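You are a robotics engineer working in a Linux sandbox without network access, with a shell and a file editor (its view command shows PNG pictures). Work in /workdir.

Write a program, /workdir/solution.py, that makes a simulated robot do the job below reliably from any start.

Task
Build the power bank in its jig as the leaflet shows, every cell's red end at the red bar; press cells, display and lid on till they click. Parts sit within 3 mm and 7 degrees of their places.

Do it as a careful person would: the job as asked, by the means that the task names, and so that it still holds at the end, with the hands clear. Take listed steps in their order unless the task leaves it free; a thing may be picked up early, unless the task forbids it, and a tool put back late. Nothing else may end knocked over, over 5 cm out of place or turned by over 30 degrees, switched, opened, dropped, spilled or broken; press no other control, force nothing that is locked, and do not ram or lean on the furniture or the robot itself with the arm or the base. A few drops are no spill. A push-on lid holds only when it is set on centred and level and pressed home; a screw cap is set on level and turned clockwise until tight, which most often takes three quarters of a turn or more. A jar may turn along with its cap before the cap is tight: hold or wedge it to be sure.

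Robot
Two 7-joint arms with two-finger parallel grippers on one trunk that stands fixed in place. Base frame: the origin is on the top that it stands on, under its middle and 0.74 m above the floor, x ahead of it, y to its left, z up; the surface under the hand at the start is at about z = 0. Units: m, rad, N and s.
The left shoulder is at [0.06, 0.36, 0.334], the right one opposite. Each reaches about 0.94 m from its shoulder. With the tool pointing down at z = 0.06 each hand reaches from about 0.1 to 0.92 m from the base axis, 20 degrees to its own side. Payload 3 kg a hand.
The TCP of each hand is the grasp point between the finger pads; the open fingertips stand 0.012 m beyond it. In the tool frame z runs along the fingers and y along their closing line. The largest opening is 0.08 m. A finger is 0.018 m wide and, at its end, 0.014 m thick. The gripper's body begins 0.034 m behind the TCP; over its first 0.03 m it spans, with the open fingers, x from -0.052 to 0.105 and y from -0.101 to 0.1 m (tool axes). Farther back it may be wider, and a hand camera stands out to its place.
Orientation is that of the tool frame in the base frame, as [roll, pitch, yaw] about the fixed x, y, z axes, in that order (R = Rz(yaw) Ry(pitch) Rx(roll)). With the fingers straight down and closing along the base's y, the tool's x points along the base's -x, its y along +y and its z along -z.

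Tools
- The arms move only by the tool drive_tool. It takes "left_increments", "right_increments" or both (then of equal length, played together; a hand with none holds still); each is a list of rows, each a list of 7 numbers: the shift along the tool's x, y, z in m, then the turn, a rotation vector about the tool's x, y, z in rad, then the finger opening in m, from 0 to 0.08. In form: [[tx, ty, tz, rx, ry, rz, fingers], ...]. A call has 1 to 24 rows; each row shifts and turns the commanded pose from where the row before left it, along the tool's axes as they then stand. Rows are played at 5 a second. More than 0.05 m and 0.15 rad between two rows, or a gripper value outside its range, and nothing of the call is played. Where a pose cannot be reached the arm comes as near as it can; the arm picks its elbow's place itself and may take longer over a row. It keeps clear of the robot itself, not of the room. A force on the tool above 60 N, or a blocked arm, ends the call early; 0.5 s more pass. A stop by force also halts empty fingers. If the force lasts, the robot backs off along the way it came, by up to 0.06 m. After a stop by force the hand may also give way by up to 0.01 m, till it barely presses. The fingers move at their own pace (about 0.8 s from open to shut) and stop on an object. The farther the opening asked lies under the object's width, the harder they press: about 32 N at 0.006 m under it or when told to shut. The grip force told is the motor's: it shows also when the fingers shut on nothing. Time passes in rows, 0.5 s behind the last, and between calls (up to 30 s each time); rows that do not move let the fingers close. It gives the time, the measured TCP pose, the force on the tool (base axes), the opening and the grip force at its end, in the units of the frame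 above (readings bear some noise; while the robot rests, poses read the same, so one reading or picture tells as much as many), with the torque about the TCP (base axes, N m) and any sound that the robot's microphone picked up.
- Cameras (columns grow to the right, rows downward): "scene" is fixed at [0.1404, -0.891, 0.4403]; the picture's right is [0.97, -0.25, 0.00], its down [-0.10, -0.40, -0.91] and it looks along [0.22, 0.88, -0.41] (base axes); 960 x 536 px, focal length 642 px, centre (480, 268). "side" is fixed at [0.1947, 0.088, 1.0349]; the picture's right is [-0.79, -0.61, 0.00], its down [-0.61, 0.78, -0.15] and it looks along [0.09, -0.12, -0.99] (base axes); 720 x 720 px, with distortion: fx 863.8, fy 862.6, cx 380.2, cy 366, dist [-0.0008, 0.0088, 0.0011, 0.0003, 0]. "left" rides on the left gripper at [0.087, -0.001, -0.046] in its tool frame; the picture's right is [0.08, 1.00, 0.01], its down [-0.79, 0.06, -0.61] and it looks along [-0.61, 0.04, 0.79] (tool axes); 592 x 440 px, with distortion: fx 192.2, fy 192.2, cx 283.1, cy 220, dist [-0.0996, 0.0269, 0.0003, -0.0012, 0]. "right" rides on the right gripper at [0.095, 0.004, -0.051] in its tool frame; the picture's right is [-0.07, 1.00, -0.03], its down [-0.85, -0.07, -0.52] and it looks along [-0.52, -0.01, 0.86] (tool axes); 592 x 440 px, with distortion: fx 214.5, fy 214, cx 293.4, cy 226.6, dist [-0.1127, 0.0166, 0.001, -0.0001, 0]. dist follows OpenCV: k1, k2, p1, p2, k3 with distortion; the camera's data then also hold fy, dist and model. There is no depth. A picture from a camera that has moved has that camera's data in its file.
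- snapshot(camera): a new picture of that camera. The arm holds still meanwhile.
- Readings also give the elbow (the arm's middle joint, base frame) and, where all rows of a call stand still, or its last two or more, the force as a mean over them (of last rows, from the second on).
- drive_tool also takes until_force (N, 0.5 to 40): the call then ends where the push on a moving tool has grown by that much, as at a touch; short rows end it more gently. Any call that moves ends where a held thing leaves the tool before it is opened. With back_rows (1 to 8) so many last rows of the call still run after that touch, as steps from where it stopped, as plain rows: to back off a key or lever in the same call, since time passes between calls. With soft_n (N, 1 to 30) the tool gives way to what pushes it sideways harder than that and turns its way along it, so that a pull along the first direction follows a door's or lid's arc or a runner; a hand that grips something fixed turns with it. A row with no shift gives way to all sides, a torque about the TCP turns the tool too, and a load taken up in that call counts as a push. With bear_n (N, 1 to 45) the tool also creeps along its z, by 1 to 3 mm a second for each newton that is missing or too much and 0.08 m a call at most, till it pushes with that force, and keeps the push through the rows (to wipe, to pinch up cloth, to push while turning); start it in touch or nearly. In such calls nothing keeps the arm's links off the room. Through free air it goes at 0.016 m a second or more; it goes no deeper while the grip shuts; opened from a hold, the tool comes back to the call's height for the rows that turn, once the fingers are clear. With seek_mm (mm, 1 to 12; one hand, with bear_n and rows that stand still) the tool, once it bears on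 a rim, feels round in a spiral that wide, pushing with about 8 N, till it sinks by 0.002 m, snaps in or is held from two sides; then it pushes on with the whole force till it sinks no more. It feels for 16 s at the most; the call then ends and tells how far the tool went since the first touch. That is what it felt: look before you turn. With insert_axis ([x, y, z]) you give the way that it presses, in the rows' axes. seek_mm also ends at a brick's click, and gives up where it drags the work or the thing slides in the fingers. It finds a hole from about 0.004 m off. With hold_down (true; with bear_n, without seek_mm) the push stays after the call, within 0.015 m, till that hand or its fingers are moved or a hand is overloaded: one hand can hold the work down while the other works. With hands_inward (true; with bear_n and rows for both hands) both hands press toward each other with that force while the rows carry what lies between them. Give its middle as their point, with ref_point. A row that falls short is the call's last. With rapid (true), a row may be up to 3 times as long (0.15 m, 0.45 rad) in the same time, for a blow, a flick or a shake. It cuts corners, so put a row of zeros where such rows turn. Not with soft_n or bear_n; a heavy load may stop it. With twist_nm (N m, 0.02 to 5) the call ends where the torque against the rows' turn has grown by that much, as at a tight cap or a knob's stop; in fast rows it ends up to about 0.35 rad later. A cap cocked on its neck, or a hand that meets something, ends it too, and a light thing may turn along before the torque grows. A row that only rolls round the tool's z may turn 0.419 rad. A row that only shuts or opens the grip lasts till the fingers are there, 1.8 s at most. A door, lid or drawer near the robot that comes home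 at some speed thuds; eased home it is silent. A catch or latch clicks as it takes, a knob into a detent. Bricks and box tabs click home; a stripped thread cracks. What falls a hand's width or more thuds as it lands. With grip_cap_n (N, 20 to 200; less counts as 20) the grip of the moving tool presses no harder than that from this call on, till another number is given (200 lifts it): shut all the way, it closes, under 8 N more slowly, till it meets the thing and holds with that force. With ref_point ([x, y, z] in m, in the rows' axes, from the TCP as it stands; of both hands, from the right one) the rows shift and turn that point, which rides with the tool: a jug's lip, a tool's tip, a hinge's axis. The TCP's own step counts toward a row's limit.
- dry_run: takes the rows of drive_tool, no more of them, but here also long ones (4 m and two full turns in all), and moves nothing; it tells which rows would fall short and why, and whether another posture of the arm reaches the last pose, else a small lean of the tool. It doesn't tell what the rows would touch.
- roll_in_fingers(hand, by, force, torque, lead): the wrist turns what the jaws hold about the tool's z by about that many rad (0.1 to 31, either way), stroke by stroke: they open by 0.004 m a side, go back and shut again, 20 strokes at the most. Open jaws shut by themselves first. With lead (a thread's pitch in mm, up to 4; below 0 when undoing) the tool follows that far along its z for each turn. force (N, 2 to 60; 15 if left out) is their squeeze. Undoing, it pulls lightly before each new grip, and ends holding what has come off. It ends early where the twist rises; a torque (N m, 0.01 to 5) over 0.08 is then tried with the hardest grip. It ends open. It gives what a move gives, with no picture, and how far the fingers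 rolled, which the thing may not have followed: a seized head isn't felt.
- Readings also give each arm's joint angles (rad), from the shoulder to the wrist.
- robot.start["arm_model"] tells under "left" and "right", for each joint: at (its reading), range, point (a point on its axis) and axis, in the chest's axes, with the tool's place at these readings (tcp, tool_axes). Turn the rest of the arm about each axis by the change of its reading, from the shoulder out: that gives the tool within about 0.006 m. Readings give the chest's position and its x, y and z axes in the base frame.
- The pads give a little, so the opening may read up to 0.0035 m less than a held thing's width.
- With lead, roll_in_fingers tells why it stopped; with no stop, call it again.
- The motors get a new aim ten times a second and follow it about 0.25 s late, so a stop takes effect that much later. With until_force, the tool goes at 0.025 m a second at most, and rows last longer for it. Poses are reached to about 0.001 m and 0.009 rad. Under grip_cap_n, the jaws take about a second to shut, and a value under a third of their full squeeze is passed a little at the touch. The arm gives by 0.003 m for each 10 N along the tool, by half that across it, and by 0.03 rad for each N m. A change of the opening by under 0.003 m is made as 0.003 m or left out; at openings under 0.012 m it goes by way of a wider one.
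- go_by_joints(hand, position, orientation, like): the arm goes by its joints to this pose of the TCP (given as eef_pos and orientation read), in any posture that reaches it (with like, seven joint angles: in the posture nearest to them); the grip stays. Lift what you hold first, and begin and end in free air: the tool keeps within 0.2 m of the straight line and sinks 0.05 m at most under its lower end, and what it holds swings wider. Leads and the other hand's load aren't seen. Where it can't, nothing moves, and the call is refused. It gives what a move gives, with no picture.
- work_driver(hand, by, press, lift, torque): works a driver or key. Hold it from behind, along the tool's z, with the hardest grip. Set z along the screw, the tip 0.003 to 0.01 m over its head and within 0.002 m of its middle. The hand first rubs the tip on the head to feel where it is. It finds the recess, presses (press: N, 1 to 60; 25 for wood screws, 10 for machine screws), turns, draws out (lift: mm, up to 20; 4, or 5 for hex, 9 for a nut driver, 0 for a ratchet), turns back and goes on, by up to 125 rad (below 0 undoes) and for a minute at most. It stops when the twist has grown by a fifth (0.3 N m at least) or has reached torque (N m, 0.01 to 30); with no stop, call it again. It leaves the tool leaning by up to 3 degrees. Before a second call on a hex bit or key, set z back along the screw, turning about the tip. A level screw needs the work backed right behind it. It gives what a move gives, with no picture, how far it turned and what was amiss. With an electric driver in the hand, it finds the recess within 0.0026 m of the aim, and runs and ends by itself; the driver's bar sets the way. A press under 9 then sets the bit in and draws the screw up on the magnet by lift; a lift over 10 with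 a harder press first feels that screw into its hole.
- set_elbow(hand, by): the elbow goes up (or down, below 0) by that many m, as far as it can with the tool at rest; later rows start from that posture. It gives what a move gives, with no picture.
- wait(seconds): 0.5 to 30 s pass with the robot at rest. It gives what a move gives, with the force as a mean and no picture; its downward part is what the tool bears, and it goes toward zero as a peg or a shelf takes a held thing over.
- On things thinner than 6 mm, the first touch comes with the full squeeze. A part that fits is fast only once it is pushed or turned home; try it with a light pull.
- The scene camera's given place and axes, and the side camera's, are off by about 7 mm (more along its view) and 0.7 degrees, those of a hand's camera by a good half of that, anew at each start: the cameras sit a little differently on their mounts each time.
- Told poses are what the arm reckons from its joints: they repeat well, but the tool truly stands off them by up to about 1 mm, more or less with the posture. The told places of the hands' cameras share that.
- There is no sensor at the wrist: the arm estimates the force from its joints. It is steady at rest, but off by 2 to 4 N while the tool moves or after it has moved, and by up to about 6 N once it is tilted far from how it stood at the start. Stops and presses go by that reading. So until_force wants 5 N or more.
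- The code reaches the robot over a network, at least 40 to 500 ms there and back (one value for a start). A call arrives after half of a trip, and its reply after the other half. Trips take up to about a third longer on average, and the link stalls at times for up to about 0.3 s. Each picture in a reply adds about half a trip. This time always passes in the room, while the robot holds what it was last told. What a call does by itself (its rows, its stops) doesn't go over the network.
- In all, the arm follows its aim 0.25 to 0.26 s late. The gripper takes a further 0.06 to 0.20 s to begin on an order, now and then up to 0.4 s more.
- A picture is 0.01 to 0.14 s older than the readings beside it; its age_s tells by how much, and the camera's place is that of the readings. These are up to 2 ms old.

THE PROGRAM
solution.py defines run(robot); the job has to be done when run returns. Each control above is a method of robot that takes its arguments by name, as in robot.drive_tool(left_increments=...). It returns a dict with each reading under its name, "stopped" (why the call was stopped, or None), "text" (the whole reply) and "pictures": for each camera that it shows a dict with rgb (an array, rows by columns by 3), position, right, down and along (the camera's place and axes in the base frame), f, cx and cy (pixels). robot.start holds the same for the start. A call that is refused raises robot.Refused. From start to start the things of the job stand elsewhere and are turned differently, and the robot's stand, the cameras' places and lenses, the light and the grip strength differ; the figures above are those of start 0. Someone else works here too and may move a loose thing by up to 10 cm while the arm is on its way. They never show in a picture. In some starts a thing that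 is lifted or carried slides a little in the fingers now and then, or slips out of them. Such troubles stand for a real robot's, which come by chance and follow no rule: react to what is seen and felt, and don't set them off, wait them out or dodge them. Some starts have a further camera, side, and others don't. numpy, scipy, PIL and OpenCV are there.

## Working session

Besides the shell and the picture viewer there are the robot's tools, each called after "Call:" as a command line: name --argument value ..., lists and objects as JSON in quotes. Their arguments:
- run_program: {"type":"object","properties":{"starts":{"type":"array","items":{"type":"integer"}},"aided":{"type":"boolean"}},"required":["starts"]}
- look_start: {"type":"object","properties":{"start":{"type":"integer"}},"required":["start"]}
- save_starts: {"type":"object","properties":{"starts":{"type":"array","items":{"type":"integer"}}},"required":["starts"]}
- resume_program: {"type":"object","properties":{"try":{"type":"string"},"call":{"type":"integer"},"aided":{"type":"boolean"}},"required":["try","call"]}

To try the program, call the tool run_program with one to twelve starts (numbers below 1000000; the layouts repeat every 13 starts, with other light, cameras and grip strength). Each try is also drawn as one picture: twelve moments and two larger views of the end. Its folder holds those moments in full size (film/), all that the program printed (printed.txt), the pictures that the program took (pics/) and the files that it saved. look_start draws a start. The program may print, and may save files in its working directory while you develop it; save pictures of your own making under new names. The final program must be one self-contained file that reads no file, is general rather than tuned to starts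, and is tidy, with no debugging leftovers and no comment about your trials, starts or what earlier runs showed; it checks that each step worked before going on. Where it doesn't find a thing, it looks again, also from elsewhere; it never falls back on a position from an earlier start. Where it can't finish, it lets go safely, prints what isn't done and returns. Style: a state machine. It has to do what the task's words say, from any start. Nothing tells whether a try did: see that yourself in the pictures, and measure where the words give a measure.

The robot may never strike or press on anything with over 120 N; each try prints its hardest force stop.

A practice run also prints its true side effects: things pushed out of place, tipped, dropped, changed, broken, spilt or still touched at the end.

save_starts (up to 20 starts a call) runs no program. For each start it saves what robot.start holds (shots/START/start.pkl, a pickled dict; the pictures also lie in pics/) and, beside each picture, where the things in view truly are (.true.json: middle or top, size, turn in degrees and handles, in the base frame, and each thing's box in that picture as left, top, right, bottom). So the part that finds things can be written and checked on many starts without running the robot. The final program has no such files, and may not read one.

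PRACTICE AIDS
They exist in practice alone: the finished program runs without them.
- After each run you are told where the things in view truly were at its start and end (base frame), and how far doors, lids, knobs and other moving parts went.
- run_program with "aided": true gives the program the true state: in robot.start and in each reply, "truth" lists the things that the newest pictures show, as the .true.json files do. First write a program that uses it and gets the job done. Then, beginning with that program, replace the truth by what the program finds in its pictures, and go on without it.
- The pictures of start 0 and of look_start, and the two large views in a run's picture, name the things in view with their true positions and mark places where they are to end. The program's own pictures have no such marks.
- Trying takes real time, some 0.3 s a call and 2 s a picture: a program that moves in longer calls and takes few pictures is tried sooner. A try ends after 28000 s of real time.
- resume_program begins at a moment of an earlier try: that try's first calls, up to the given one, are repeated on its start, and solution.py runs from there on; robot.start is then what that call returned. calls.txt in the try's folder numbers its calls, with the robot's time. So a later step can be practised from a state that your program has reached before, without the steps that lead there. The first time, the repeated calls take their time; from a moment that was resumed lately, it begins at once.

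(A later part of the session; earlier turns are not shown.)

```bash
cd /workdir && cat src/f_bench.py
```

```text
# ----------------------------------------------------------------------------------------- the bench

KIT = {"lid": 1, "shell": 1, "board": 1, "strap": 1, "cell": 6, "red bar": 1, "black bar": 1, "port plate": 1,
       "display": 1, "reflector": 1, "button": 1}
AMPLE = 9.5     # clearance beyond which more doesn't matter


def skin(boxes, spacing):
    """Points on the faces of boxes."""
    points = []
    for low, high in boxes:
        lines = [np.linspace(a, b, int(np.ceil((b - a) / spacing)) + 1) for a, b in zip(low, high)]
        grid = np.stack(np.meshgrid(*lines), -1).reshape(-1, 3)
        points.append(grid[((grid == low) | (grid == high)).any(1)])
    return np.concatenate(points)


FINGER_SKIN = np.r_[skin(finger_boxes(2)[:2], 2.7), skin(finger_boxes(2)[2:], 5)]
HAND_BOXES = np.array([((-26, -103, -65), (26, 103, -33)), ((-34, -105, -140), (34, 105, -65)),
                       ((-52, -28, -80), (0, 28, -34)), ((0, -12, -95), (80, 12, -50)), ((66, -23, -75), (114, 23, -31)),
                       ((-48, -48, -170), (48, 48, -105)), ((-65, -65, -300), (65, 65, -170))])
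HAND_SKIN = skin(HAND_BOXES, 14)


def hand_points(gap):
    return np.r_[FINGER_SKIN + np.outer(np.sign(FINGER_SKIN[:, 1]), Y) * (gap / 2 - 1), HAND_SKIN]


def hand_at(tool, gap):
    """A hand as a thing for the other one to keep off."""
    s = Shape(0)
    for low, high in np.r_[finger_boxes(gap), HAND_BOXES + np.array([[-8], [8]])]:
        s.solid(low, high)
    return Thing("hand", tool, 1, s.done())


class Bench:
    """What is known of the bench: fixtures to keep off, the jig, loose parts and those that are built in."""

    def __init__(self, arms):
        self.level, self.scale, self.jig = -4.0, 1.0, None
        self.fixtures = [Thing("trunk", np.eye(4), 1)] + [Thing("foot", pose(arm.shoulder * (1, 1, 0)), 1) for arm in arms]
        self.loose, self.built = [], []
        self.plan = None    # the last plan of the whole bench
        self.doubted = []   # things that a close look didn't bear out

    @property
    def parts(self):
        return ([self.jig] if self.jig else []) + self.built + self.loose

    def clearance(self, points, without=None, hands=()):
        columns = np.ascontiguousarray(points.T)
        low, high = columns.min(1), columns.max(1)
        least = min(AMPLE, low[2] - self.level)
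        for thing in (*self.fixtures, *(without.besides(self.parts) if without else self.parts), *hands):
            corners, margin = thing.corners(), max(least, 0)
            start, end = corners.min(0) - margin, corners.max(0) + margin
            if (end > low).all() and (start < high).all():
                near = ((columns > start[:, None]) & (columns < end[:, None])).all(0)
                least = thing.distances(points[near]).min(initial=least) if near.any() else least
        return least

    def find_fixtures(self, plan):
        """The leaflet stands at the back, and the bench ends square to it."""
        pattern, yaws = PATTERNS["leaflet"]
        for at, yaw, _ in plan.matches(pattern, 1, yaws, 0.45):
            if at[0] > 330 and abs(at[1]) < 330:
                leaflet = Thing("leaflet", pose((*at[:2], self.level + 2), yaw * Z) @ pose(turn=LEAFLET[2] * X), 1)
                fit(leaflet, plan.views, stiffness((10, 10, 3), (1e-4, 1e-4, 0.03)), reaches=(10, 6, 3))
                row = leaflet.pose @ pose(turn=-LEAFLET[2] * X)
                along = carry(inverse(row), plan.bare_spots(1))[:, 0]
                counts, ends = np.histogram(along, np.arange(300, 900, 5))
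                end = ends[np.argmax(counts <= 0.15 * counts.max())]
                self.fixtures[3:] = [leaflet, Thing("neighbours", row @ pose(end * X), 1)]
                return
        raise Setback("the leaflet isn't in sight")

    def blank_known(self, plan, things):
        leaflet, neighbours = self.fixtures[3:]
        plan.erase(leaflet.place([(side * x, y, 0) for side in (1, -1) for x, y in ((216, -12), (260, 700))]))
        plan.erase(neighbours.place([(x, y, 0) for x in (-8, 900) for y in (-900, 900)]))
        plan.erase(neighbours.place([(x, y, 0) for x in (-WORK_PLACE, -2000) for y in (-900, 900)]), (WHITE, BLACK, BLUE))
        for post in self.fixtures[:3]:
            plan.erase(post.place(np.c_[circle(80), np.zeros(12)]))
        for side in itertools.product((1, -1), repeat=2) if self.jig else ():
            corner = [(x * side[0], y * side[1], 0) for x, y in ((96, 44), (96, 55), (114, 55), (114, 36), (100, 36))]
            plan.erase(self.jig.place(corner), (WHITE,))
        for thing in things:
            plan.erase(thing.corners(1))

    def find_jig(self, plan):
        self.blank_known(plan, ())
        for jig, share in sightings("jig", plan, (0.93, 0.97, 1.01, 1.05, 1.09), self.level, tries=3)[:1]:
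            if share > 0.4:
                self.jig = jig
                self.measure()

    def measure(self):
        self.scale = self.jig.scale
        self.level = self.jig.pose[2, 3] - self.scale * JIG_PLATE[2]

    def rested(self, thing):
        """The thing's pose, levelled and no lower than the bench top."""
        at = levelled(thing)
        foot = carry(at, thing.scale * skin(thing.shape.solids, 1e3))[:, 2].min()
        return raised(at, max(0, self.level - foot))

    def missing(self, kind):
        return KIT[kind] - sum(thing.kind == kind for thing in self.parts)

    def credit(self, thing, views):
        """How well the pictures bear out a newly found thing; 0 if it can't be there or too little of it shows."""
        leaflet, neighbours = self.fixtures[3:5]
        strikes = sum(old.kind == thing.kind and np.linalg.norm(old.middle - thing.middle) < 12
                      and old.upright == thing.upright for old in self.doubted)
        own = thing.kind == "cell" or neighbours.local(thing.middle)[0] > -WORK_PLACE
        printed = leaflet.distances(thing.middle[None])[0] < 6
        points = thing.place(skin(thing.shape.solids, 4))
        gaps = np.min([other.distances(points) for other in self.parts], axis=0)
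        foot = points[:, 2].min() - self.level
        rests = -4 < foot and (foot < 17 or gaps.min() < 4) and np.mean(gaps < -0.5) < 0.15
        near = nearest_views(views, thing.middle)
        share, count = agreement(thing, near, self.parts)
        shows = count > 0.4 * agreement(thing, near)[1] and likeness(thing, near, self.parts) > -0.3
        return share * (strikes < 2 and own and not printed and rests and shows)

    def find_parts(self, plan):
        """Adds those of the missing parts that the plan's pictures show upright and clear of the others."""
        for kind in filter(self.missing, KIT):
            self.blank_known(plan, self.built + self.loose)
            level = self.level + (7 if kind in ("board", "strap") else 4)
            for thing, share in sightings(kind, plan, (self.scale,), level, self.parts, self.missing(kind) + 8):
                if self.missing(kind) and share > 0.25:
                    near = nearest_views(plan.views, thing.middle)
                    slide_lengthwise(thing, near, self.parts)
                    thing.pose = levelled(best_fit([thing], near, self.parts)[0])
                    self.loose += [thing] * int(self.credit(thing, plan.views) > SURE)

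    def find_stray(self, last, views, within):
        """A lost part as the pictures show it, on any face and on top of other things too; None if they don't."""
        plans, rated = [Plan(views, self.level + height) for height in (5, 15, 25, 35)], []
        for plan in plans:
            self.blank_known(plan, [thing for thing in self.parts if thing.kind == last.kind])
        for found in strays(last, plans, within, self.parts):
            found.pose = levelled(found)
            thing = Thing(found.kind, found.pose, found.scale, None if found.upright else FALLEN_SHAPES.get(found.kind))
            if self.credit(thing, views) > SURE:
                squarely = np.abs(thing.pose[2, :3]).max() > 0.999 or abs(thing.pose[2, 2]) < 0.01
                rated.append((evidence(found, nearest_views(views, found.middle), self.parts) * (1 + 0.1 * squarely), thing))
        return max(rated, key=lambda entry: entry[0], default=(0, None))[1]

    def forget_moved(self, views):
        """Strikes off the loose things that the pictures should show and don't."""
        for thing in list(self.loose):
            near = [view for view in nearest_views(views, thing.middle, 3) if unit(view.eye - thing.middle)[2] > 0.8]
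            share, count = agreement(thing, near, self.parts)
            if share < 0.25 and count > 0.7 * agreement(thing, near)[1]:
                self.loose.remove(thing)

    def in_the_way(self, part):
        """The loose things that lie where a part is to come down."""
        points = part.place(skin([(part.shape.low - 3, part.shape.high + (3, 3, 15))], 3))
        points = np.r_[points, part.place(np.c_[(spots := area(*part.shape.high[:2])), np.full(len(spots), 4)])]
        return [thing for thing in self.loose if thing.distances(points).min() < 0]

    def free_places(self, part, suits=bool):
        """Poses, well apart, in which a part can be laid on the bare top and then suits, the handiest first."""
        bare = self.plan.maps[TOP] > 0.5
        footprint = area(*np.maximum(part.scale * part.shape.high[:2] + 8, 28))
        spots, given = self.plan.bare_spots(10), [part.middle]
        cramped = sum(np.maximum(310 - np.linalg.norm(spots - foot.pose[:3, 3], axis=1), 0) for foot in self.fixtures[1:3])
        remote = np.linalg.norm((spots - (330, np.clip(part.middle[1], -250, 250), 0)) * (2, 1, 0), axis=1)
        for spot in spots[np.argsort(remote + 5 * cramped)]:
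            for turn in (0, 0.7, -0.7, 1.4, -1.4) if np.linalg.norm(given - spot, axis=1).min() > 60 else ():
                at = pose((*spot[:2], self.level - part.scale * part.shape.low[2]), (heading(part.pose[:3, 0]) + turn) * Z)
                under = carry(at, np.c_[footprint, np.zeros(len(footprint))])
                if bare[self.plan.index(under[:, :2])].all() and self.clearance(under + 9 * Z, part) > 8 and suits(part.at(at)):
                    given.append(spot)
                    yield at
                    break


# --------------------------------------------------------------------------------- grips and seats

# Where the fingertips end, the line they close along, the part's width there, the room left on each side,
# how much the grip is frowned on, how far the hand may be rolled, and the side of the part that it comes from.
Grip = namedtuple("Grip", "at across width room cost roll side", defaults=[0, 1, Z])
BAR_GRIPS = [Grip((x, 0, BAR[2] - 4.8), Y, 2 * BAR[1], 6, abs(x) / 40) for x in (0, 20, -20, 36, -36, 54, -54)]
GRIPS = {
    "shell": [Grip((bay_x(3), 0, 6.5), X, PITCH + 2 * RIB[0], 1.8)],
    "red bar": BAR_GRIPS,
    "black bar": BAR_GRIPS,
    "board": [Grip((13, np.mean(SOCKET[2:4]), 5.0), Y, SOCKET[3] - SOCKET[2] + 2 * SOCKET[4], 3)],
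    "port plate": [Grip((0, 0, PLATE[2] - 4.8), X, 2 * PLATE[0], 6, roll=0.12),
                   Grip((0, 0, PLATE[2] - 6), Y, 2 * PLATE[1], 4, 3, roll=0)],
    "cell": [Grip((0, 0, z), Y, 2 * CELL[1], 4, z / 6) for z in (1.5, 4)]
            + [Grip((0, y, -3), X, 2 * CELL[0], 3, 1.2 + abs(y) / 40) for y in (0, 14, -14, 26, -26)],
    "strap": [Grip((x, 0, z), Y, 2 * STRAP[1], 3, abs(x) / 40 + z + 0.8) for x in (0, 20, -20) for z in (-0.8, 0.9)],
    "button": [Grip((0, 0, BUTTON[1] - depth), Y, 2 * BUTTON[0], room, 5.8 - depth) for depth, room in ((5.8, 3), (4.2, 3), (2.6, 2))],
    "reflector": [Grip((0, 0, REFLECTOR[1] - depth), Y, 2 * REFLECTOR[0], room, 8 - 2 * depth) for depth, room in ((4, 3), (2.3, 2))],
    "display": [Grip((0, 0, DISPLAY[2] - 3), Y, 2 * DISPLAY[1], 3), Grip((0, 0, DISPLAY[2] - 4), X, 2 * DISPLAY[0], 3, 0.5),
                Grip((0, 0, DISPLAY[2] - 2), Y, 2 * DISPLAY[1], 2, 4)],
    "lid": [Grip((0, 0, HANDLE[3] - depth), Y, 2 * HANDLE[2], room, 4 - depth) for depth, room in ((4, 6), (0, 4))],
}
# Grips on parts that have fallen over. They leave the top free for the other hand.
RESCUE_BAR = [Grip((x, 0.35 * way, BAR[2] / 2), Z, BAR[2], 3, abs(abs(x) - 45) / 10, 0, way * Y)
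              for way in (1, -1) for x in (45, -45, 58, -58, 30, -30)]
RESCUE_GRIPS = {
    "red bar": RESCUE_BAR,
    "black bar": RESCUE_BAR,
    "port plate": [Grip((0.35 * way, 0, z), Y, 2 * PLATE[1], 3, (4 - z) / 7, 0, way * X) for way in (1, -1) for z in (4, -2)],
    "button": [Grip((-2.5, 0, -2.5), Y, 2 * BUTTON[0], 3, side=X), Grip((0, 0, 5), Y, 2 * BUTTON[0], 3, side=-Z)],
    "reflector": [Grip((-3, 0, -4.5), Y, 2 * REFLECTOR[0], 3, side=X), Grip((0, 0, 4), Y, 2 * REFLECTOR[0], 3, side=-Z)],
    "display": [Grip((way * (DISPLAY[0] - 6), 0, -4.5), Y, 2 * DISPLAY[1], 3, side=way * X) for way in (1, -1)]
               + [Grip((0, way * (DISPLAY[1] - 7), -4.5), X, 2 * DISPLAY[0], 3, side=way * Y) for way in (1, -1)]
               + [Grip((0, 0, 4), Y, 2 * DISPLAY[1], 3, side=-Z), Grip((0, 0, 4), X, 2 * DISPLAY[0], 3, side=-Z)],
}
# Turns about the tool's x and y, and how far off the middle the part lies till the fingers close and sweep it there.
LEANS = [(0, 0, 0), (0, 0.2, 0), (0, 0.35, 0), (0, 0.5, 0), (0.12, 0, 0), (0, 0.62, 0), (0, 0.75, 0), (0.2, 0, 0),
         (0.28, 0, 0), (0.35, 0, 0), (0.42, 0, 0)]
ROUGH_LEANS = LEANS + [(0, pitch, sweep) for pitch in (0, 0.5, 0.75, 0.85) for sweep in (14, -14, 28, -28)]
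SQUARE_LEANS = [lean for lean in LEANS if lean[0] == 0]
STABLE = [kind for kind in KIT if kind not in ("red bar", "black bar", "port plate")]   # these stand on the bare top

# Turns that leave a part as it was.
SPINS = [pose(turn=turn * Z) for turn in turns(360, 15)]
SAME = {"cell": [pose(turn=turn * Y) for turn in (0, 0.3, -0.3, 0.6, -0.6, 0.9, -0.9)], "button": SPINS,
        "reflector": SPINS, "strap": SPINS[::12], "display": SPINS[::12]}

# A part, the part it sits in and where, how far above its seat it can first touch, and how far above it may end.
Step = namedtuple("Step", "kind base at entry slack")
STEPS = [Step("shell", "jig", (0, 0, 0), 7, 2.5),
         Step("red bar", "shell", (BAYS_X, 34.1, SHELL[4]), 11, 5.5),
         Step("black bar", "shell", (BAYS_X, -34.1, SHELL[4]), 11, 5.5),
         Step("board", "shell", (66.5, 0, LEDGE[4]), 6, 2.3),
         Step("port plate", "shell", (90.2, 0, SHELL[4]), 11, 5.5),
         *[Step("cell", "shell", (bay_x(bay), 0, SHELL[4] + CELL[0]), 17, 4.5) for bay in range(6)],
         Step("strap", "shell", (BAYS_X, 0, SHELL[4] + 2 * CELL[0]), 3, 1.5),
         Step("display", "board", (*DISPLAY_AT, BOARD[2]), 3, 1.5),
         Step("reflector", "board", (*LAMP_AT, BOARD[2]), 3, 1.7),
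         Step("button", "board", (*SWITCH_AT, SWITCH[1]), 6, 2.2),
         Step("lid", "shell", (0, 0, SHELL[2]), 15, 2.8)]
# Where the parts that click home are pressed, and with what gap between the fingers.
PRESSES = {"cell": [((0, 0, CELL[0]), 22)], "display": [((0, 0, DISPLAY[2]), 0)],
           "lid": [((0, 0, HANDLE[4]), 0), ((-68, 0, LID[2]), 40), ((68, 0, LID[2]), 52)]}
CELL_REST = 6.0     # how far above its seat a cell lies till it is pressed
LET_GO = 2.0        # how far each finger opens to leave a part

# A way to move a part: the tool's poses at both ends, the part's pose in the tool's axes,
# and how far above its seat the fingers have to let go.
Move = namedtuple("Move", "cost arm grip pick place hold drop")


def tool_in(grip, scale, flip, roll, pitch, sweep):
    """The tool's pose in the axes of the gripped part. The more it leans, the nearer to their corner the pads grip."""
    pivot = pose(scale * np.array(grip.at) + 3 * grip.side)
    pivot[:3, :3] = np.c_[np.cross(grip.side, flip * grip.across), flip * grip.across, -grip.side]
    return pivot @ pose(turn=(roll, pitch, 0)) @ pose((6 * pitch, sweep, 3 - TIP))


def opening_for(grip, scale):
    return min(scale * grip.width + 2 * grip.room, WIDEST)


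def moves(bench, arms, part, seat, leans=LEANS, grips=None, hands=()):
    """Ways to take a part, to a seat if one is given, with the hand clear of everything else; the more upright ones first."""
    def at_pick(tool, grip):
        points = hand_points(opening_for(grip, part.scale))
        room = min(bench.clearance(carry(backed(tool, back), points), part, hands) for back in (0, 12))
        room = room if room < 0.8 or part.distances(carry(tool, points)).min() > 0.3 else 0
        return (np.inf if room < 0.8 else 0.3 * max(0, 1 - room / 4)), 0

    def at_seat(tool, grip):
        points = carry(tool, hand_points(part.scale * grip.width + LET_GO))
        drop, most = (CELL_REST, 11) if part.kind == "cell" else (0, 2)
        while drop < most and (room := bench.clearance(points + drop * Z, part)) < 0.1:
            drop += max(0.1 - room, 0.2, drop / 12)
        return (np.inf if drop >= most else 0.1 * drop), drop

    def options(at, tool, grip, judge):
        found = {arm: [] for arm in arms}
        for same in SAME.get(part.kind, SPINS[:1]):
            placed = at @ same @ tool
            strains = {arm: arm.strain(placed) for arm in arms}
            cost, drop = judge(placed, grip) if min(strains.values()) < 1 else (np.inf, 0)
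            for arm in arms:
                if strains[arm] < 1 and cost < np.inf:
                    found[arm].append((cost + strains[arm] + 2 * angle_between(placed[:3, 2], -Z), placed, drop))
        return {arm: sorted(entries, key=lambda entry: entry[0]) for arm, entries in found.items()}

    known = {}
    for rank, (roll, pitch, sweep) in enumerate(leans):
        found = []
        usable = [grip._replace(room=grip.room + abs(sweep)) for grip in grips or GRIPS[part.kind] if roll <= grip.roll]
        for grip, flip, sign in itertools.product(usable, (1, -1), (1, -1) if roll or pitch else (1,)):
            picks = options(part.pose, tool_in(grip, part.scale, flip, sign * roll, sign * pitch, sweep), grip, at_pick)
            if any(picks.values()):
                square = tool_in(grip, part.scale, flip, 0, sign * pitch, 0)
                places = picks if seat is None else known.get(square.tobytes()) or options(seat, square, grip, at_seat)
                known[square.tobytes()] = places
                for arm in arms:
                    cost = rank + grip.cost + max(0, -arm.side * part.middle[1]) / 150
                    found += [Move(cost + first + second, arm, grip, pick, place, inverse(square), drop)
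                              for first, pick, _ in picks[arm][:6] for second, place, drop in places[arm][:1]]
        yield from sorted(found, key=lambda move: move.cost)[:10]


def meeting_pose(bench, giver, grip):
    """Where a fallen part is held out: with the gripped side toward its own arm and the top toward the other."""
    outward, up = unit(grip.side - Z), X if grip.side[2] else unit(grip.side + Z)
    at = pose((380, 0, bench.level + (200 if grip.side[2] else 130)))
    at[:3, :3] = np.c_[giver.side * Y, Z, giver.side * X] @ np.array([outward, up, np.cross(outward, up)])
    return at


def takeovers(bench, taker, part, seat, offer):
    """Ways to take a part on to its seat from the hand that holds it out."""
    return moves(bench, [taker], part, seat, SQUARE_LEANS, hands=[hand_at(offer.place, part.scale * offer.grip.width)])


def rescues(bench, arms, part, seat):
    """Ways to pick up a fallen part and to hold it out so that the other hand can take it, the best first."""
    found = []
    for arm, grip in itertools.product(arms, RESCUE_GRIPS[part.kind]):
        if part.pose[2, :3] @ grip.side > 0.3:
            found += itertools.islice(moves(bench, [arm], part, meeting_pose(bench, arm, grip), ROUGH_LEANS, [grip]), 6)
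    rated = []
    for offer in sorted(found, key=lambda move: move.cost)[:14]:
        onward = takeovers(bench, arms[offer.arm is arms[0]], part.at(offer.place @ offer.hold), seat, offer)
        rated += [offer._replace(cost=offer.cost + move.cost) for move in itertools.islice(onward, 1)]
    yield from sorted(rated, key=lambda move: move.cost)
```

```bash
cd /workdir && cat dev/hook.py dev/p2.py dev/sum.py dev/L.sh; ls runs | tail -15; df -h . | tail -1
```

```text
# ======================================================================= DEV ONLY
import time, pickle, os, copy, traceback, faulthandler, resource
np.set_printoptions(precision=2, suppress=True, linewidth=220)
_LOG=None; _T0=time.time()
_print=print
def log(*a): _print(*a,file=_LOG,flush=True)
def print(*a):
    if not a[0].startswith('Setback'): _print(' '.join(a)[:40])
def show(T): return np.r_[T[:3,3],Rotation.from_matrix(T[:3,:3]).as_euler('xyz',degrees=True)]
def dshow(a,b):
    d=difference(inverse(b)@a,np.eye(4)); return np.r_[d[:3],np.degrees(d[3:])]
DROPS={}; _RNG=None
def _sabotage(k):
    j=_JOB
    if _STATE!='bring' or j.aside is not None or j.pecks or j.hold is None or not DROPS.get(j.part.kind) or len(next(v for x,v in k.items() if x.endswith('increments')))<5: return False
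    DROPS[j.part.kind]-=1; return True
def SETUP(job): pass
class Proxy:
    def __init__(s,r): s.r=r; s.start=r.start; s.Refused=r.Refused; s.n=0; s.truth=None; s.t={}
    def __getattr__(s,name):
        def call(**k):
            if name=='drive_tool' and _sabotage(k):
                key=next(x for x in k if x.endswith('increments')); rows=k[key]; i=_RNG.integers(1,len(rows)); rows=[list(x) for x in rows[:i+3]]
                for x in rows[i:]: x[6]=min(.08,_JOB.width/1000+.012)
                s.r.drive_tool(**{key:rows}); r=dict(s.r.drive_tool(**{key:[[0]*7]*3})); s.n+=2; r['stopped']='SABOTAGE: the held thing left the tool'
                log(f'    [{s.n}] sabotage left the tool at',np.round(1000*np.array(r[key.replace('increments','eef_pos')]))); return r
            t=time.time(); s.n+=1; r=getattr(s.r,name)(**k); s.t[name]=s.t.get(name,0)+time.time()-t
            if r.get('truth'): s.truth=r['truth']
            if name=='drive_tool':
                extra=[l for l in r['text'].split('\n') if not l.startswith(('left_','right_','chest','clock','left joints','right joints'))]
                extra=[l for l in extra if 'as much as was asked' not in l and not l.startswith('stops so far')]
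                if extra: log(f'    [{s.n}]',' / '.join(extra)[:400])
            if name in('go_by_joints','set_elbow'): log(f'    [{s.n}] {name}')
            if name=='dry_run':
                bad=[f'{k}: {v}' for k,v in r.items() if 'fall short' in k]
                if bad and s.t.setdefault('bad',0)<60: s.t['bad']+=1; log(f'    [{s.n}] dry',bad[0][:200])
            return r
        return call
def _wrap(cls,name,after):
    f=getattr(cls,name)
    def g(self,*a,**k): return after(f,self,*a,**k)
    g.__name__=name; setattr(cls,name,g)
def _thing(t): return (t.kind,t.pose.copy(),t.scale)
def _unthing(kind,at,scale): return Thing(kind,at,scale,None if at[2,2]>.85 else FALLEN_SHAPES.get(kind))
def _stray(f,b,last,views,within):
    t0=time.process_time(); t=f(b,last,views,within); tr=_JOB.robot.truth or []
    c=[(np.round(1000*np.array(x['centre'])),x['tilt']) for x in tr if KIND.get(x['name'])==last.kind and all(u.kind!=last.kind or np.linalg.norm(u.middle-1000*np.array(x['centre']))>8 for u in b.parts)]
    log(f'    stray {last.kind} [{views[0].n}] within {within}:',t and t.middle,t and f'tilt {np.degrees(np.arccos(t.pose[2,2].clip(-1,1))):.0f} share {agreement(t,nearest_views(views,t.middle),b.parts)[0]:.2f}','TRUE',*[f'{a} {b}' for a,b in c],f'{time.process_time()-t0:.0f}s'); return t
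def _take(f,j,move,hand):
    log('    take',move.arm.name,f'grip {move.grip.width:.0f} at {move.grip.at[0]:.0f} cost {move.cost:.1f}',move.arm.coordinates(move.pick)); h=f(j,move,hand); log('    taken',dshow(h,move.hold),f'gap {move.arm.gap:.1f}',move.arm.force); return h
def _look(f,arm):
    r=arm.robot.snapshot(camera=arm.name); p=r['pictures'][arm.name]; v=arm.view(p); v.n=arm.robot.n; j=_JOB; _LAST[:]=_LAST[-3:]+[v]
    q={k:x for k,x in p.items() if k!='rgb'}; q['png']=cv2.imencode('.png',p['rgb'])[1]
    pickle.dump(dict(pic=q,hand=arm.name,q=arm.joints,gap=arm.gap,n=v.n,state=_STATE,kind=j.part.kind if j.part else None,step=len(STEPS)-len(j.steps),hold=j.hold,truth=r.get('truth'),
        rig=(arm.rig.error,arm.rig.camera,arm.rig.balance),things=[_thing(t) for t in j.bench.parts],part=j.part and _thing(j.part)),_VIEWS); _VIEWS.flush()
    if j.hold is not None and r.get('truth'):
        t=j.part.at(v.tool@j.hold); c=[x for x in r['truth'] if KIND.get(x['name'])==t.kind]
        if c:
            x=min(c,key=lambda x:np.linalg.norm(1000*np.array(x['centre'])-t.middle)); d=1000*np.array(x['centre'])-t.middle
            if np.abs(d).max()>1.6 or (x['tilt']>1 and t.kind!='cell'): log(f'    [{v.n}] TRUTH off',d@v.tool[:3,:3],'tilt',x['tilt'])
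    return v
KIND={'power bank shell':'shell','red contact bar':'red bar','black contact bar':'black bar','power bank board':'board','port plate':'port plate','cell strap':'strap','lamp reflector':'reflector','power button':'button','round cell':'cell','charge display':'display','power bank lid':'lid'}
_wrap(Arm,'look',_look); _wrap(Bench,'find_stray',_stray); _wrap(Job,'take_over',_take)
def _feel(f,arm,*stops,**k):
    r=f(arm,*stops,**k)
    if 'until_force' in k or 'bear_n' in k or (_STATE=='press' and k.get('stride',9)<2):
        log(f'    [{arm.robot.n}] {"seek" if "bear_n" in k else "feel"}',difference(arm.pose,raised(_JOB.seated_tool,_JOB.move.drop) if _STATE=='insert' else stops[-1])[:3],f'z {arm.pose[2,3]:.2f} F',arm.force,f'gap {arm.gap:.2f}')
    return r
_wrap(Arm,'feel',_feel)
def _home(f,arm,T,*a,**k):
    n=arm.robot.n; f(arm,T,*a,**k); log('    home',arm.robot.n-n,difference(arm.pose,T)*(1,1,1,1e3,1e3,1e3))
_wrap(Arm,'home_in',_home)
def _sight(f,j,part,views,*a,**k):
    p=part.pose; r=f(j,part,views,*a,**k); log('    sight',[v.n for v in views],dshow(part.pose,p),np.array([agreement(part,[v],j.bench.parts)[0] for v in views]),f'foot {part.corners()[:,2].min()-j.bench.level:.2f}'); return r
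_wrap(Job,'sight',_sight)
def _refit(f,j,views,*a,**k):
    B=[t for t in j.bench.built if t.kind in('shell','board')]; P=[t.pose for t in B]; r=f(j,views,*a,**k)
    if B: log('    base',[v.n for v in views],*[x for t,p in zip(B,P) for x in (dshow(t.pose,p)[[0,1,5]],round(agreement(t,views,j.bench.parts)[0],2))])
_wrap(Job,'refit_assembly',_refit)
def _inseat(f,j,part):
    r=f(j,part)
    if _STATE=='check': log('    verdict',r,np.array(j.off_seat(part)),'felt',j.felt_home,f'share {agreement(part,_LAST[-2:],j.bench.parts)[0]:.2f}')
    return r
_wrap(Job,'in_seat',_inseat); _LAST=[]
def _save(job):
    b=job.bench
    pickle.dump(dict(level=b.level,scale=b.scale,jig=_thing(b.jig),fixtures=[_thing(t) for t in b.fixtures],loose=[_thing(t) for t in b.loose],built=[_thing(t) for t in b.built],left=len(job.steps),arm=job.arms.index(job.arm),
        arms=[({k:v for k,v in vars(a).items() if k not in('robot','rig')},vars(a.rig)) for a in job.arms],n=job.robot.n,low=b.plan.low,top=b.plan.maps[TOP].astype(np.float16)),open(f'state{job.robot.n}.pkl','wb'))
def _load(robot,path):
    d=pickle.load(open(path,'rb')); arms=iter(d['arms']); init=Arm.__init__
    def fake(a,robot,name):
        av,rv=next(arms); vars(a).update(av); a.robot=robot; a.rig=Rig(None,None); vars(a.rig).update(rv)
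    Arm.__init__=fake; job=Job(robot); Arm.__init__=init; b=job.bench
    b.level,b.scale,b.jig=d['level'],d['scale'],Thing(*d['jig'])
    for k in('fixtures','loose','built'): setattr(b,k,[_unthing(*t) for t in d[k]])
    b.plan=Plan.__new__(Plan); vars(b.plan).update(maps={TOP:d['top'].astype(np.float32)},low=d.get('low',np.array(PLAN_LOW)),size=d['top'].shape,level=b.level+10,views=[])
    job.steps=STEPS[len(STEPS)-d['left']:]; job.arm=job.arms[d['arm']]; robot.n=d['n']
    return job
def run(robot):
    global _LOG,_VIEWS,_JOB,_STATE,_RNG
    _RNG=np.random.default_rng(int(sum(p['rgb'].sum() for p in robot.start.get('pictures',{}).values())))
    _LOG=open('log.txt','w'); _VIEWS=open('views.pkl','wb'); robot=Proxy(robot); faulthandler.enable(_LOG)
    job=_JOB=Job(robot) if not RESUME else _load(robot,RESUME)
    pickle.dump({a.name:(a.rig.model,a.rig.chest) for a in job.arms},open('rigs.pkl','wb'))
    def state(f,j):
        global _STATE
        _STATE=f.__name__
        if _STATE=='next_step' and j.bench.jig:
            _save(j); log(f'== step {len(STEPS)-len(j.steps)} {j.steps[0].kind if j.steps else ""} call {robot.n} t {time.time()-_T0:.0f} cpu {time.process_time():.0f} mb {resource.getrusage(0).ru_maxrss//1024}')
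            if len(STEPS)-len(j.steps)>=UNTIL: return None
        h=j.hold
        try: r=f(j)
        except (Setback,robot.Refused) as e: log(f'  !! {_STATE} [{robot.n}]',e); raise
        if _STATE=='survey':
            log(f'  scale {j.bench.scale:.4f} level {j.bench.level:.2f}','missing',[k for k in KIT if j.bench.missing(k)],[(t.kind,t.pose[:2,3].round()) for t in j.bench.fixtures[3:]],show(j.bench.jig.pose))
        elif _STATE=='approach' and j.move: log('  approach',j.arm.name,f'grip {j.move.grip.width:.0f} at {j.move.grip.at[0]:.0f} cost {j.move.cost:.1f} drop {j.move.drop:.1f}',j.move.pick[:3,3].round(),j.arm.coordinates(j.move.pick)[[3,4,6]],j.arm.coordinates(j.move.place)[[3,4,6]])
        elif _STATE=='grasp' and j.hold is not None: log('  grasp',f'gap-width {j.arm.gap-j.part.scale*j.move.grip.width:.2f} hold',show(DOWN@j.hold))
        elif h is not None and j.hold is not None and h is not j.hold: log(' ',_STATE,'hold change',difference(j.hold,h)*(1,1,1,57.3,57.3,57.3))
        elif _STATE not in('next_step','insert','press','check','start'): log(' ',_STATE,'->',r and r.__name__)
        return r
    names=[n for n in list(vars(Job))]; names=names[names.index('start'):]
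    for n in names:
        if not n.startswith('_'): _wrap(Job,n,state)
    if RESUME: job.start=job.next_step
    SETUP(job)
    try: job.run()
    except Exception: log(traceback.format_exc()); raise
    finally: log('END left',len(job.steps),'calls',robot.n,f't {time.time()-_T0:.0f}',{k:round(v) for k,v in robot.t.items()})
PATIENCE=16
def SETUP(job):
    DROPS.update({k:int(_RNG.random()<p) for k,p in {'red bar':.45,'black bar':.5,'port plate':.6,'cell':.7,'strap':.4,'display':.9,'reflector':.9,'button':1,'board':.2,'lid':.2,'shell':.15}.items()})
    give_up=Job.give_up
    def skip(j):
        log('  SKIP',j.step.kind); j.steps.pop(0); j.effort=j.presses=0; j.tried=[]; j.lost=None; return j.next_step
    def give_up2(j):
        r=give_up(j); return r if j.step.kind in('board','shell') else skip(j)
    Job.give_up=give_up2
import sys,glob,re,collections
for d in sorted(glob.glob(f'/workdir/runs/{sys.argv[1]}*'),key=lambda d:int(d.split('start')[-1])):
    try: L=open(d+'/log.txt').read().split('\n')
    except Exception: continue
    step='survey'; ev=collections.OrderedDict(); 
    for l in L:
        if l.startswith('== step'): step=' '.join(l.split()[2:4])
        m=re.match(r'  !! (\w+) \[(\d+)\] (.*)',l)
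        k=None
        if m: k=m[1]+':'+('SLIP' if 'left the tool' in l else m[3].replace('the ','')[:38])
        elif 'bring hold' in l: k='bring'
        elif 'make_room ->' in l: k='room'
        elif 'search ->' in l: k='search'
        elif 'Traceback' in l: k='CRASH'
        if k: ev.setdefault(step,collections.Counter())[k]+=1
    print(d.split('/')[-1],re.search(r"missing (\[.*?\])",'\n'.join(L))[1] if any('missing' in l for l in L) else '',[l for l in L if l][-1][:32])
    for s,c in ev.items():
        if dict(c)!={'bring':1}: print('    ',s,'|',', '.join(k+(f' x{n}' if n>1 else '') for k,n in c.items()))
#!/bin/bash
# L.sh run 'from-regex' nlines
sed -n "/$2/,\$p" /workdir/runs/$1/log.txt | grep -v " dry " | sed -e 's/; the commanded pose is now the measured one//' -e 's/  */ /g' -e 's/\[ /[/g' | cut -c1-${4:-150} | head -${3:-40}
019_start49
019_start50
019_start51
020_start52
020_start53
020_start54
020_start55
020_start56
020_start57
020_start58
020_start59
020_start60
020_start61
020_start62
020_start63
/dev/vda        252G   11G   71G  14% /
```

```bash
cd /workdir && python dev/sum.py 020 | cut -c1-260; grep -n "cramped" runs/020_start53/log.txt | head -3; grep -n "cramped" runs/020_start63/log.txt | head -3
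```

```text
020_start52      [167] go_by_joints
     survey | survey:jig isn't in sight x2
020_start53 [] END left 13 calls 1537 t 1674 {'
     1 red | bring:SLIP, search x5, room, bring, make_room:red bar lies where no hand gets at it x4
     2 black | approach:black bar isn't where it was, search, grasp:fingers didn't close on black bar, recover:right arm is cramped x11
     3 board | next_step:right arm is cramped, recover:right arm is cramped x14, finish:right hand has no clear way
020_start54 []     [178] feel [ 0.66 -0.67 -0.3
020_start55 [] == step 1 red bar call 176 t 503
     1 red | bring:SLIP
020_start56 [] END left 0 calls 2261 t 3711 {'d
     0 shell | bring:SLIP, search x4, grasp:shell has something beside it that fin x3, bring
     2 black | bring:SLIP, search, hand_over:other hand doesn't get at black bar, recover:it found no way there; nothing moved x11
     3 board | bring:SLIP, search, bring
     4 port | bring:SLIP, search x5, room, bring, make_room:port plate lies where no hand gets at  x4
     7 cell | bring:SLIP, search:left arm was stopped: stopped in row 6, approach:left arm was stopped: stopped in row 5, grasp:cell has something beside it that fing, search, bring
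     11 strap | room, bring, make_room:strap lies where no hand gets at it x5, search x5
     12 display | bring:SLIP, search, room, bring:left hand has no clear way x3, bring x2
     13 reflector | bring:SLIP, check:reflector sits askew, search x3, approach:reflector isn't where it was x2, make_room:reflector lies where no hand gets at i x2, search:no place to look from
     14 button | bring:SLIP, search, bring x53, insert:button doesn't go in x10
020_start57 [] == step 0 shell call 132 t 458 c
     0 shell | approach:shell isn't where it was
020_start58 [] END left 0 calls 2401 t 3742 {'d
     1 red | bring:SLIP
     2 black | bring:SLIP, search, bring
     5 cell | bring:SLIP, search x2, bring x2, check:cell isn't where it was
     6 cell | bring x10, insert:cell doesn't go in
     7 cell | bring x10, insert:cell doesn't go in
     8 cell | bring x5, insert:cell doesn't go in, recover:it found no way there; nothing moved x14
     9 cell | bring x61, insert:cell doesn't go in x11, check:cell sits askew
     10 cell | bring x44, check:cell isn't where it was, search, approach:right hand has no clear way, insert:cell doesn't go in x8
     11 strap | bring:SLIP
     12 display | room, bring x2, bring:SLIP, search
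     13 reflector | bring:SLIP, check:reflector sits askew, search, bring
     14 button | room, bring:right hand has no clear way, recover:it found no way there; nothing moved x14
020_start59 [] END left 0 calls 1265 t 2292 {'d
     0 shell | bring:SLIP, search, bring
     3 board | bring:SLIP
     4 port | bring:SLIP
     5 cell | bring:SLIP, search, bring
     12 display | bring:SLIP, search, bring
     13 reflector | bring:SLIP, check:reflector sits askew, search x5, make_room:reflector lies where no hand gets at i x3, room, approach:reflector isn't where it was
     14 button | bring:SLIP, check:button isn't where it was, search, bring x5, insert:button doesn't go in, recover:it found no way there; nothing moved x10
     15 lid | make_room:reflector lies where no hand gets at i x3, search x4, room, approach:reflector isn't where it was, bring x2
020_start60 ['display'] == step 2 black bar call 216 t 5
     1 red | bring:SLIP
     2 black | bring:SLIP, check:black bar sits askew
020_start61 [] END left 0 calls 1226 t 1989 {'d
     0 shell | bring x3
     1 red | bring:SLIP
     4 port | bring:SLIP, search x5, grasp:port plate has something beside it tha x4, approach:port plate isn't where it was
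     5 cell | bring:SLIP
     10 cell | approach:right arm was stopped: out of reach, bring
     12 display | room, bring x2, bring:SLIP, search
     13 reflector | room, bring x2, bring:SLIP, search
     14 button | approach:button isn't where it was x2, search x5, bring:SLIP, check:button isn't where it was, make_room:button lies where no hand gets at it x2
020_start62 [] == step 0 shell call 419 t 749 c
     0 shell | bring x30, insert:shell doesn't go in x5, check:shell sits askew
020_start63 [] END left 13 calls 2168 t 1343 {'
     0 shell | grasp:shell has something beside it that fin, search x2, bring:SLIP, check:shell isn't where it was, bring
     1 red | bring:SLIP, recover:left arm is cramped x14
     2 black | next_step:left arm is cramped, recover:left arm is cramped x14
     3 board | next_step:left hand has no clear way, recover:left arm is cramped x14, finish:left hand has no clear way
134:  !! recover [438] the right arm is cramped
185:  !! recover [482] the right arm is cramped
215:  !! recover [526] the right arm is cramped
99:  !! recover [318] the left arm is cramped
150:  !! recover [362] the left arm is cramped
179:  !! recover [406] the left arm is cramped
```

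```bash
cd /workdir && sed -n 60,100p runs/020_start63/log.txt | cut -c1-230; echo; sed -n 100,135p runs/020_start53/log.txt | cut -c1-230; sed -n 272,280p runs/020_start63/calls.txt | cut -c1-400
```

```text
    [282] set_elbow
    [283] feel [-0.31 -0.84 -0.14] z 114.26 F [ 1.9  2.4 -1.9] gap 5.90
    [284] dry left hand would fall short: row 1 (row 1: joint 5, 6 at its end (1 is at the shoulder); short by 0.15 m and 1.047 rad; another posture of the arm reaches the last pose)
    [285] dry left hand would fall short: row 2, 3 (row 2: joint 5, 6 at its end (1 is at the shoulder); short by 0.17 m and 1.204 rad; another posture of the arm reaches the last pose)
    [286] dry left hand would fall short: row 2, 3 (row 2: joint 5, 6 at its end (1 is at the shoulder); short by 0.17 m and 1.204 rad; another posture of the arm reaches the last pose)
    [287] set_elbow
    [288] feel [-0.52 -0.37  0.16] z 122.36 F [1.3 1.6 0.1] gap 5.90
    [289] dry left hand would fall short: row 1 (row 1: joint 5, 6 at its end (1 is at the shoulder); short by 0.152 m and 1.134 rad; another posture of the arm reaches the last pose)
    [290] dry left hand would fall short: row 2, 3 (row 2: joint 5, 6 at its end (1 is at the shoulder); short by 0.173 m and 1.292 rad; another posture of the arm reaches the last pose)
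    [291] dry left hand would fall short: row 2, 3 (row 2: joint 5, 6 at its end (1 is at the shoulder); short by 0.173 m and 1.292 rad; another posture of the arm reaches the last pose)
    [292] set_elbow
    [293] feel [0.55 0.   0.05] z 130.35 F [1.  2.1 1.1] gap 5.90
    [294] dry left hand would fall short: row 1 (row 1: joint 5, 6 at its end (1 is at the shoulder); short by 0.153 m and 1.204 rad; another posture of the arm reaches the last pose)
    [295] dry left hand would fall short: row 2, 3 (row 2: joint 5, 6 at its end (1 is at the shoulder); short by 0.189 m and 1.484 rad; another posture of the arm reaches the last pose)
    [296] dry left hand would fall short: row 2, 3 (row 2: joint 5, 6 at its end (1 is at the shoulder); short by 0.189 m and 1.484 rad; another posture of the arm reaches the last pose)
    [297] set_elbow
    [298] feel [-0.75 -0.09  0.24] z 138.44 F [0.9 1.5 0.4] gap 5.90
    [299] dry left hand would fall short: row 1 (row 1: joint 5, 6 at its end (1 is at the shoulder); short by 0.154 m and 1.239 rad; another posture of the arm reaches the last pose)
    [300] dry left hand would fall short: row 1, 2, 3 (row 1: joint 5, 6 at its end (1 is at the shoulder); short by 0.02 m and 0.0 rad; another posture of the arm reaches the last pose)
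    [301] dry left hand would fall short: row 1, 2, 3 (row 1: joint 5, 6 at its end (1 is at the shoulder); short by 0.02 m and 0.0 rad; another posture of the arm reaches the last pose)
    [302] set_elbow
    [303] feel [-0.09 -0.23 -0.39] z 146.01 F [0.4 5.2 0.5] gap 5.90
    [304] dry left hand would fall short: row 1 (row 1: joint 5, 6 at its end (1 is at the shoulder); short by 0.158 m and 1.344 rad; another posture of the arm reaches the last pose)
    [305] dry left hand would fall short: row 1, 2, 3 (row 1: joint 5, 6 at its end (1 is at the shoulder); short by 0.022 m and 0.0 rad; another posture of the arm reaches the last pose)
    [306] dry left hand would fall short: row 1, 2, 3 (row 1: joint 5, 6 at its end (1 is at the shoulder); short by 0.022 m and 0.0 rad; another posture of the arm reaches the last pose)
    [307] set_elbow
    [308] feel [-0.93  0.   -0.11] z 153.89 F [ 2.6  3.1 -0.9] gap 5.90
    [309] dry left hand would fall short: row 1 (row 1: joint 5, 6 at its end (1 is at the shoulder); short by 0.163 m and 1.431 rad; another posture of the arm reaches the last pose)
    [310] dry left hand would fall short: row 1, 2, 3 (row 1: joint 5, 6 at its end (1 is at the shoulder); short by 0.041 m and 0.017 rad; another posture of the arm reaches the last pose)
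    [311] dry left hand would fall short: row 1, 2, 3 (row 1: joint 5, 6 at its end (1 is at the shoulder); short by 0.041 m and 0.017 rad; another posture of the arm reaches the last pose)
    [312] set_elbow
    [313] left hand out of reach, approached as far as the arm can: row 1 (row 1: joint 5, 6 at its end (1 is at the shoulder); short by 0.009 m and 0.0 rad)
    [313] feel [-6.94  4.05 -3.42] z 158.58 F [0.8 4.5 1.3] gap 5.90
    [314] dry left hand would fall short: row 1 (row 1: joint 5, 6 at its end (1 is at the shoulder); short by 0.158 m and 1.431 rad; another posture of the arm reaches the last pose)
    [315] dry left hand would fall short: row 1, 2, 3 (row 1: joint 5, 6 at its end (1 is at the shoulder); short by 0.042 m and 0.0 rad; another posture of the arm reaches the last pose)
    [316] dry left hand would fall short: row 1, 2, 3 (row 1: joint 5, 6 at its end (1 is at the shoulder); short by 0.042 m and 0.0 rad; another posture of the arm reaches the last pose)
    [317] set_elbow
    [318] left hand out of reach, approached as far as the arm can: row 1 (row 1: joint 5, 6 at its end (1 is at the shoulder); short by 0.018 m and 0.0 rad)
    [318] feel [-14.96   8.31  -7.52] z 159.18 F [ 0.7  3.2 -0.5] gap 5.90
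  !! recover [318] the left arm is cramped
    [319] left hand out of reach, approached as far as the arm can: row 2 (row 2: joint 5, 6 at its end (1 is at the shoulder); short by 0.006 m and 0.0 rad)

    [408] feel [ 0.01 -0.7  -0.27] z 80.73 F [-2.   0.5  1.2] gap 6.00
    [409] dry right hand would fall short: row 1, 2 (row 1: joint 5, 6 at its end (1 is at the shoulder); short by 0.081 m and 1.012 rad; another posture of the arm reaches the last pose)
    [410] dry right hand would fall short: row 2, 3, 4 (row 2: joint 5, 6 at its end (1 is at the shoulder); short by 0.119 m and 1.501 rad; another posture of the arm reaches the last pose)
    [411] dry right hand would fall short: row 2, 3, 4 (row 2: joint 5, 6 at its end (1 is at the shoulder); short by 0.119 m and 1.501 rad; another posture of the arm reaches the last pose)
    [412] set_elbow
    [413] feel [0.78 0.3  0.23] z 89.03 F [0.6 0.5 2.6] gap 6.00
    [414] dry right hand would fall short: row 1, 2 (row 1: joint 5, 6 at its end (1 is at the shoulder); short by 0.097 m and 1.257 rad; another posture of the arm reaches the last pose)
    [415] dry right hand would fall short: row 2, 3, 4 (row 2: joint 5, 6 at its end (1 is at the shoulder); short by 0.123 m and 1.588 rad; another posture of the arm reaches the last pose)
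    [416] dry right hand would fall short: row 2, 3, 4 (row 2: joint 5, 6 at its end (1 is at the shoulder); short by 0.123 m and 1.588 rad; another posture of the arm reaches the last pose)
    [417] set_elbow
    [418] right hand out of reach, approached as far as the arm can: row 1 (row 1: joint 5, 6 at its end (1 is at the shoulder); short by 0.006 m and 0.0 rad)
    [418] feel [-5.38 -0.68 -2.69] z 94.41 F [-0.1 -1.1  2.7] gap 6.00
    [419] dry right hand would fall short: row 1, 2 (row 1: joint 5, 6 at its end (1 is at the shoulder); short by 0.109 m and 1.431 rad; another posture of the arm reaches the last pose)
    [420] dry right hand would fall short: row 1, 2, 3, 4 (row 1: joint 5, 6 at its end (1 is at the shoulder); short by 0.009 m and 0.0 rad; another posture of the arm reaches the last pose)
    [421] dry right hand would fall short: row 1, 2, 3, 4 (row 1: joint 5, 6 at its end (1 is at the shoulder); short by 0.009 m and 0.0 rad; another posture of the arm reaches the last pose)
    [422] set_elbow
    [423] feel [0.17 0.45 0.12] z 102.52 F [-0.1 -0.5  1.6] gap 6.00
    [424] dry right hand would fall short: row 1, 2 (row 1: joint 5, 6 at its end (1 is at the shoulder); short by 0.099 m and 1.361 rad; another posture of the arm reaches the last pose)
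    [425] dry right hand would fall short: row 1, 2, 3, 4 (row 1: joint 5, 6 at its end (1 is at the shoulder); short by 0.02 m and 0.0 rad; another posture of the arm reaches the last pose)
    [426] dry right hand would fall short: row 1, 2, 3, 4 (row 1: joint 5, 6 at its end (1 is at the shoulder); short by 0.02 m and 0.0 rad; another posture of the arm reaches the last pose)
    [427] set_elbow
    [428] right hand out of reach, approached as far as the arm can: row 1 (row 1: joint 5, 6 at its end (1 is at the shoulder); short by 0.01 m and 0.017 rad)
    [428] feel [-9.76 -1.27 -4.79] z 105.71 F [-0.5 -2.9  2. ] gap 6.00
    [429] dry right hand would fall short: row 1, 2 (row 1: joint 5, 6 at its end (1 is at the shoulder); short by 0.107 m and 1.501 rad; another posture of the arm reaches the last pose)
    [430] dry right hand would fall short: row 1, 2, 3, 4 (row 1: joint 5, 6 at its end (1 is at the shoulder); short by 0.019 m and 0.0 rad; another posture of the arm reaches the last pose)
    [431] dry right hand would fall short: row 1, 2, 3, 4 (row 1: joint 5, 6 at its end (1 is at the shoulder); short by 0.019 m and 0.0 rad; another posture of the arm reaches the last pose)
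    [432] set_elbow
    [433] feel [1.16 0.   0.53] z 114.43 F [ 1.1 -3.   2.8] gap 6.00
    [434] dry right hand would fall short: row 1, 2 (row 1: joint 5, 6 at its end (1 is at the shoulder); short by 0.097 m and 1.396 rad; another posture of the arm reaches the last pose)
    [435] dry right hand would fall short: row 1, 2, 3, 4 (row 1: joint 5, 6 at its end (1 is at the shoulder); short by 0.034 m and 0.0 rad; another posture of the arm reaches the last pose)
    [436] dry right hand would fall short: row 1, 2, 3, 4 (row 1: joint 5, 6 at its end (1 is at the shoulder); short by 0.034 m and 0.0 rad; another posture of the arm reaches the last pose)
    [437] set_elbow
    [438] right hand out of reach, approached as far as the arm can: row 1 (row 1: joint 5, 6 at its end (1 is at the shoulder); short by 0.011 m and 0.017 rad)
    [438] feel [-10.35   0.33  -5.48] z 116.92 F [-1.7  0.2  3.2] gap 6.00
  !! recover [438] the right arm is cramped
    [439] right hand out of reach, approached as far as the arm can: row 2 (row 2: joint 5, 6 at its end (1 is at the shoulder); short by 0.006 m and 0.0 rad)
272 391.7 s drive_tool
273 393.0 s drive_tool
274 394.4 s drive_tool
275 395.9 s drive_tool
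276 396.1 s dry_run
277 396.3 s dry_run
278 396.5 s dry_run
279 396.7 s dry_run
280 396.9 s dry_run
```

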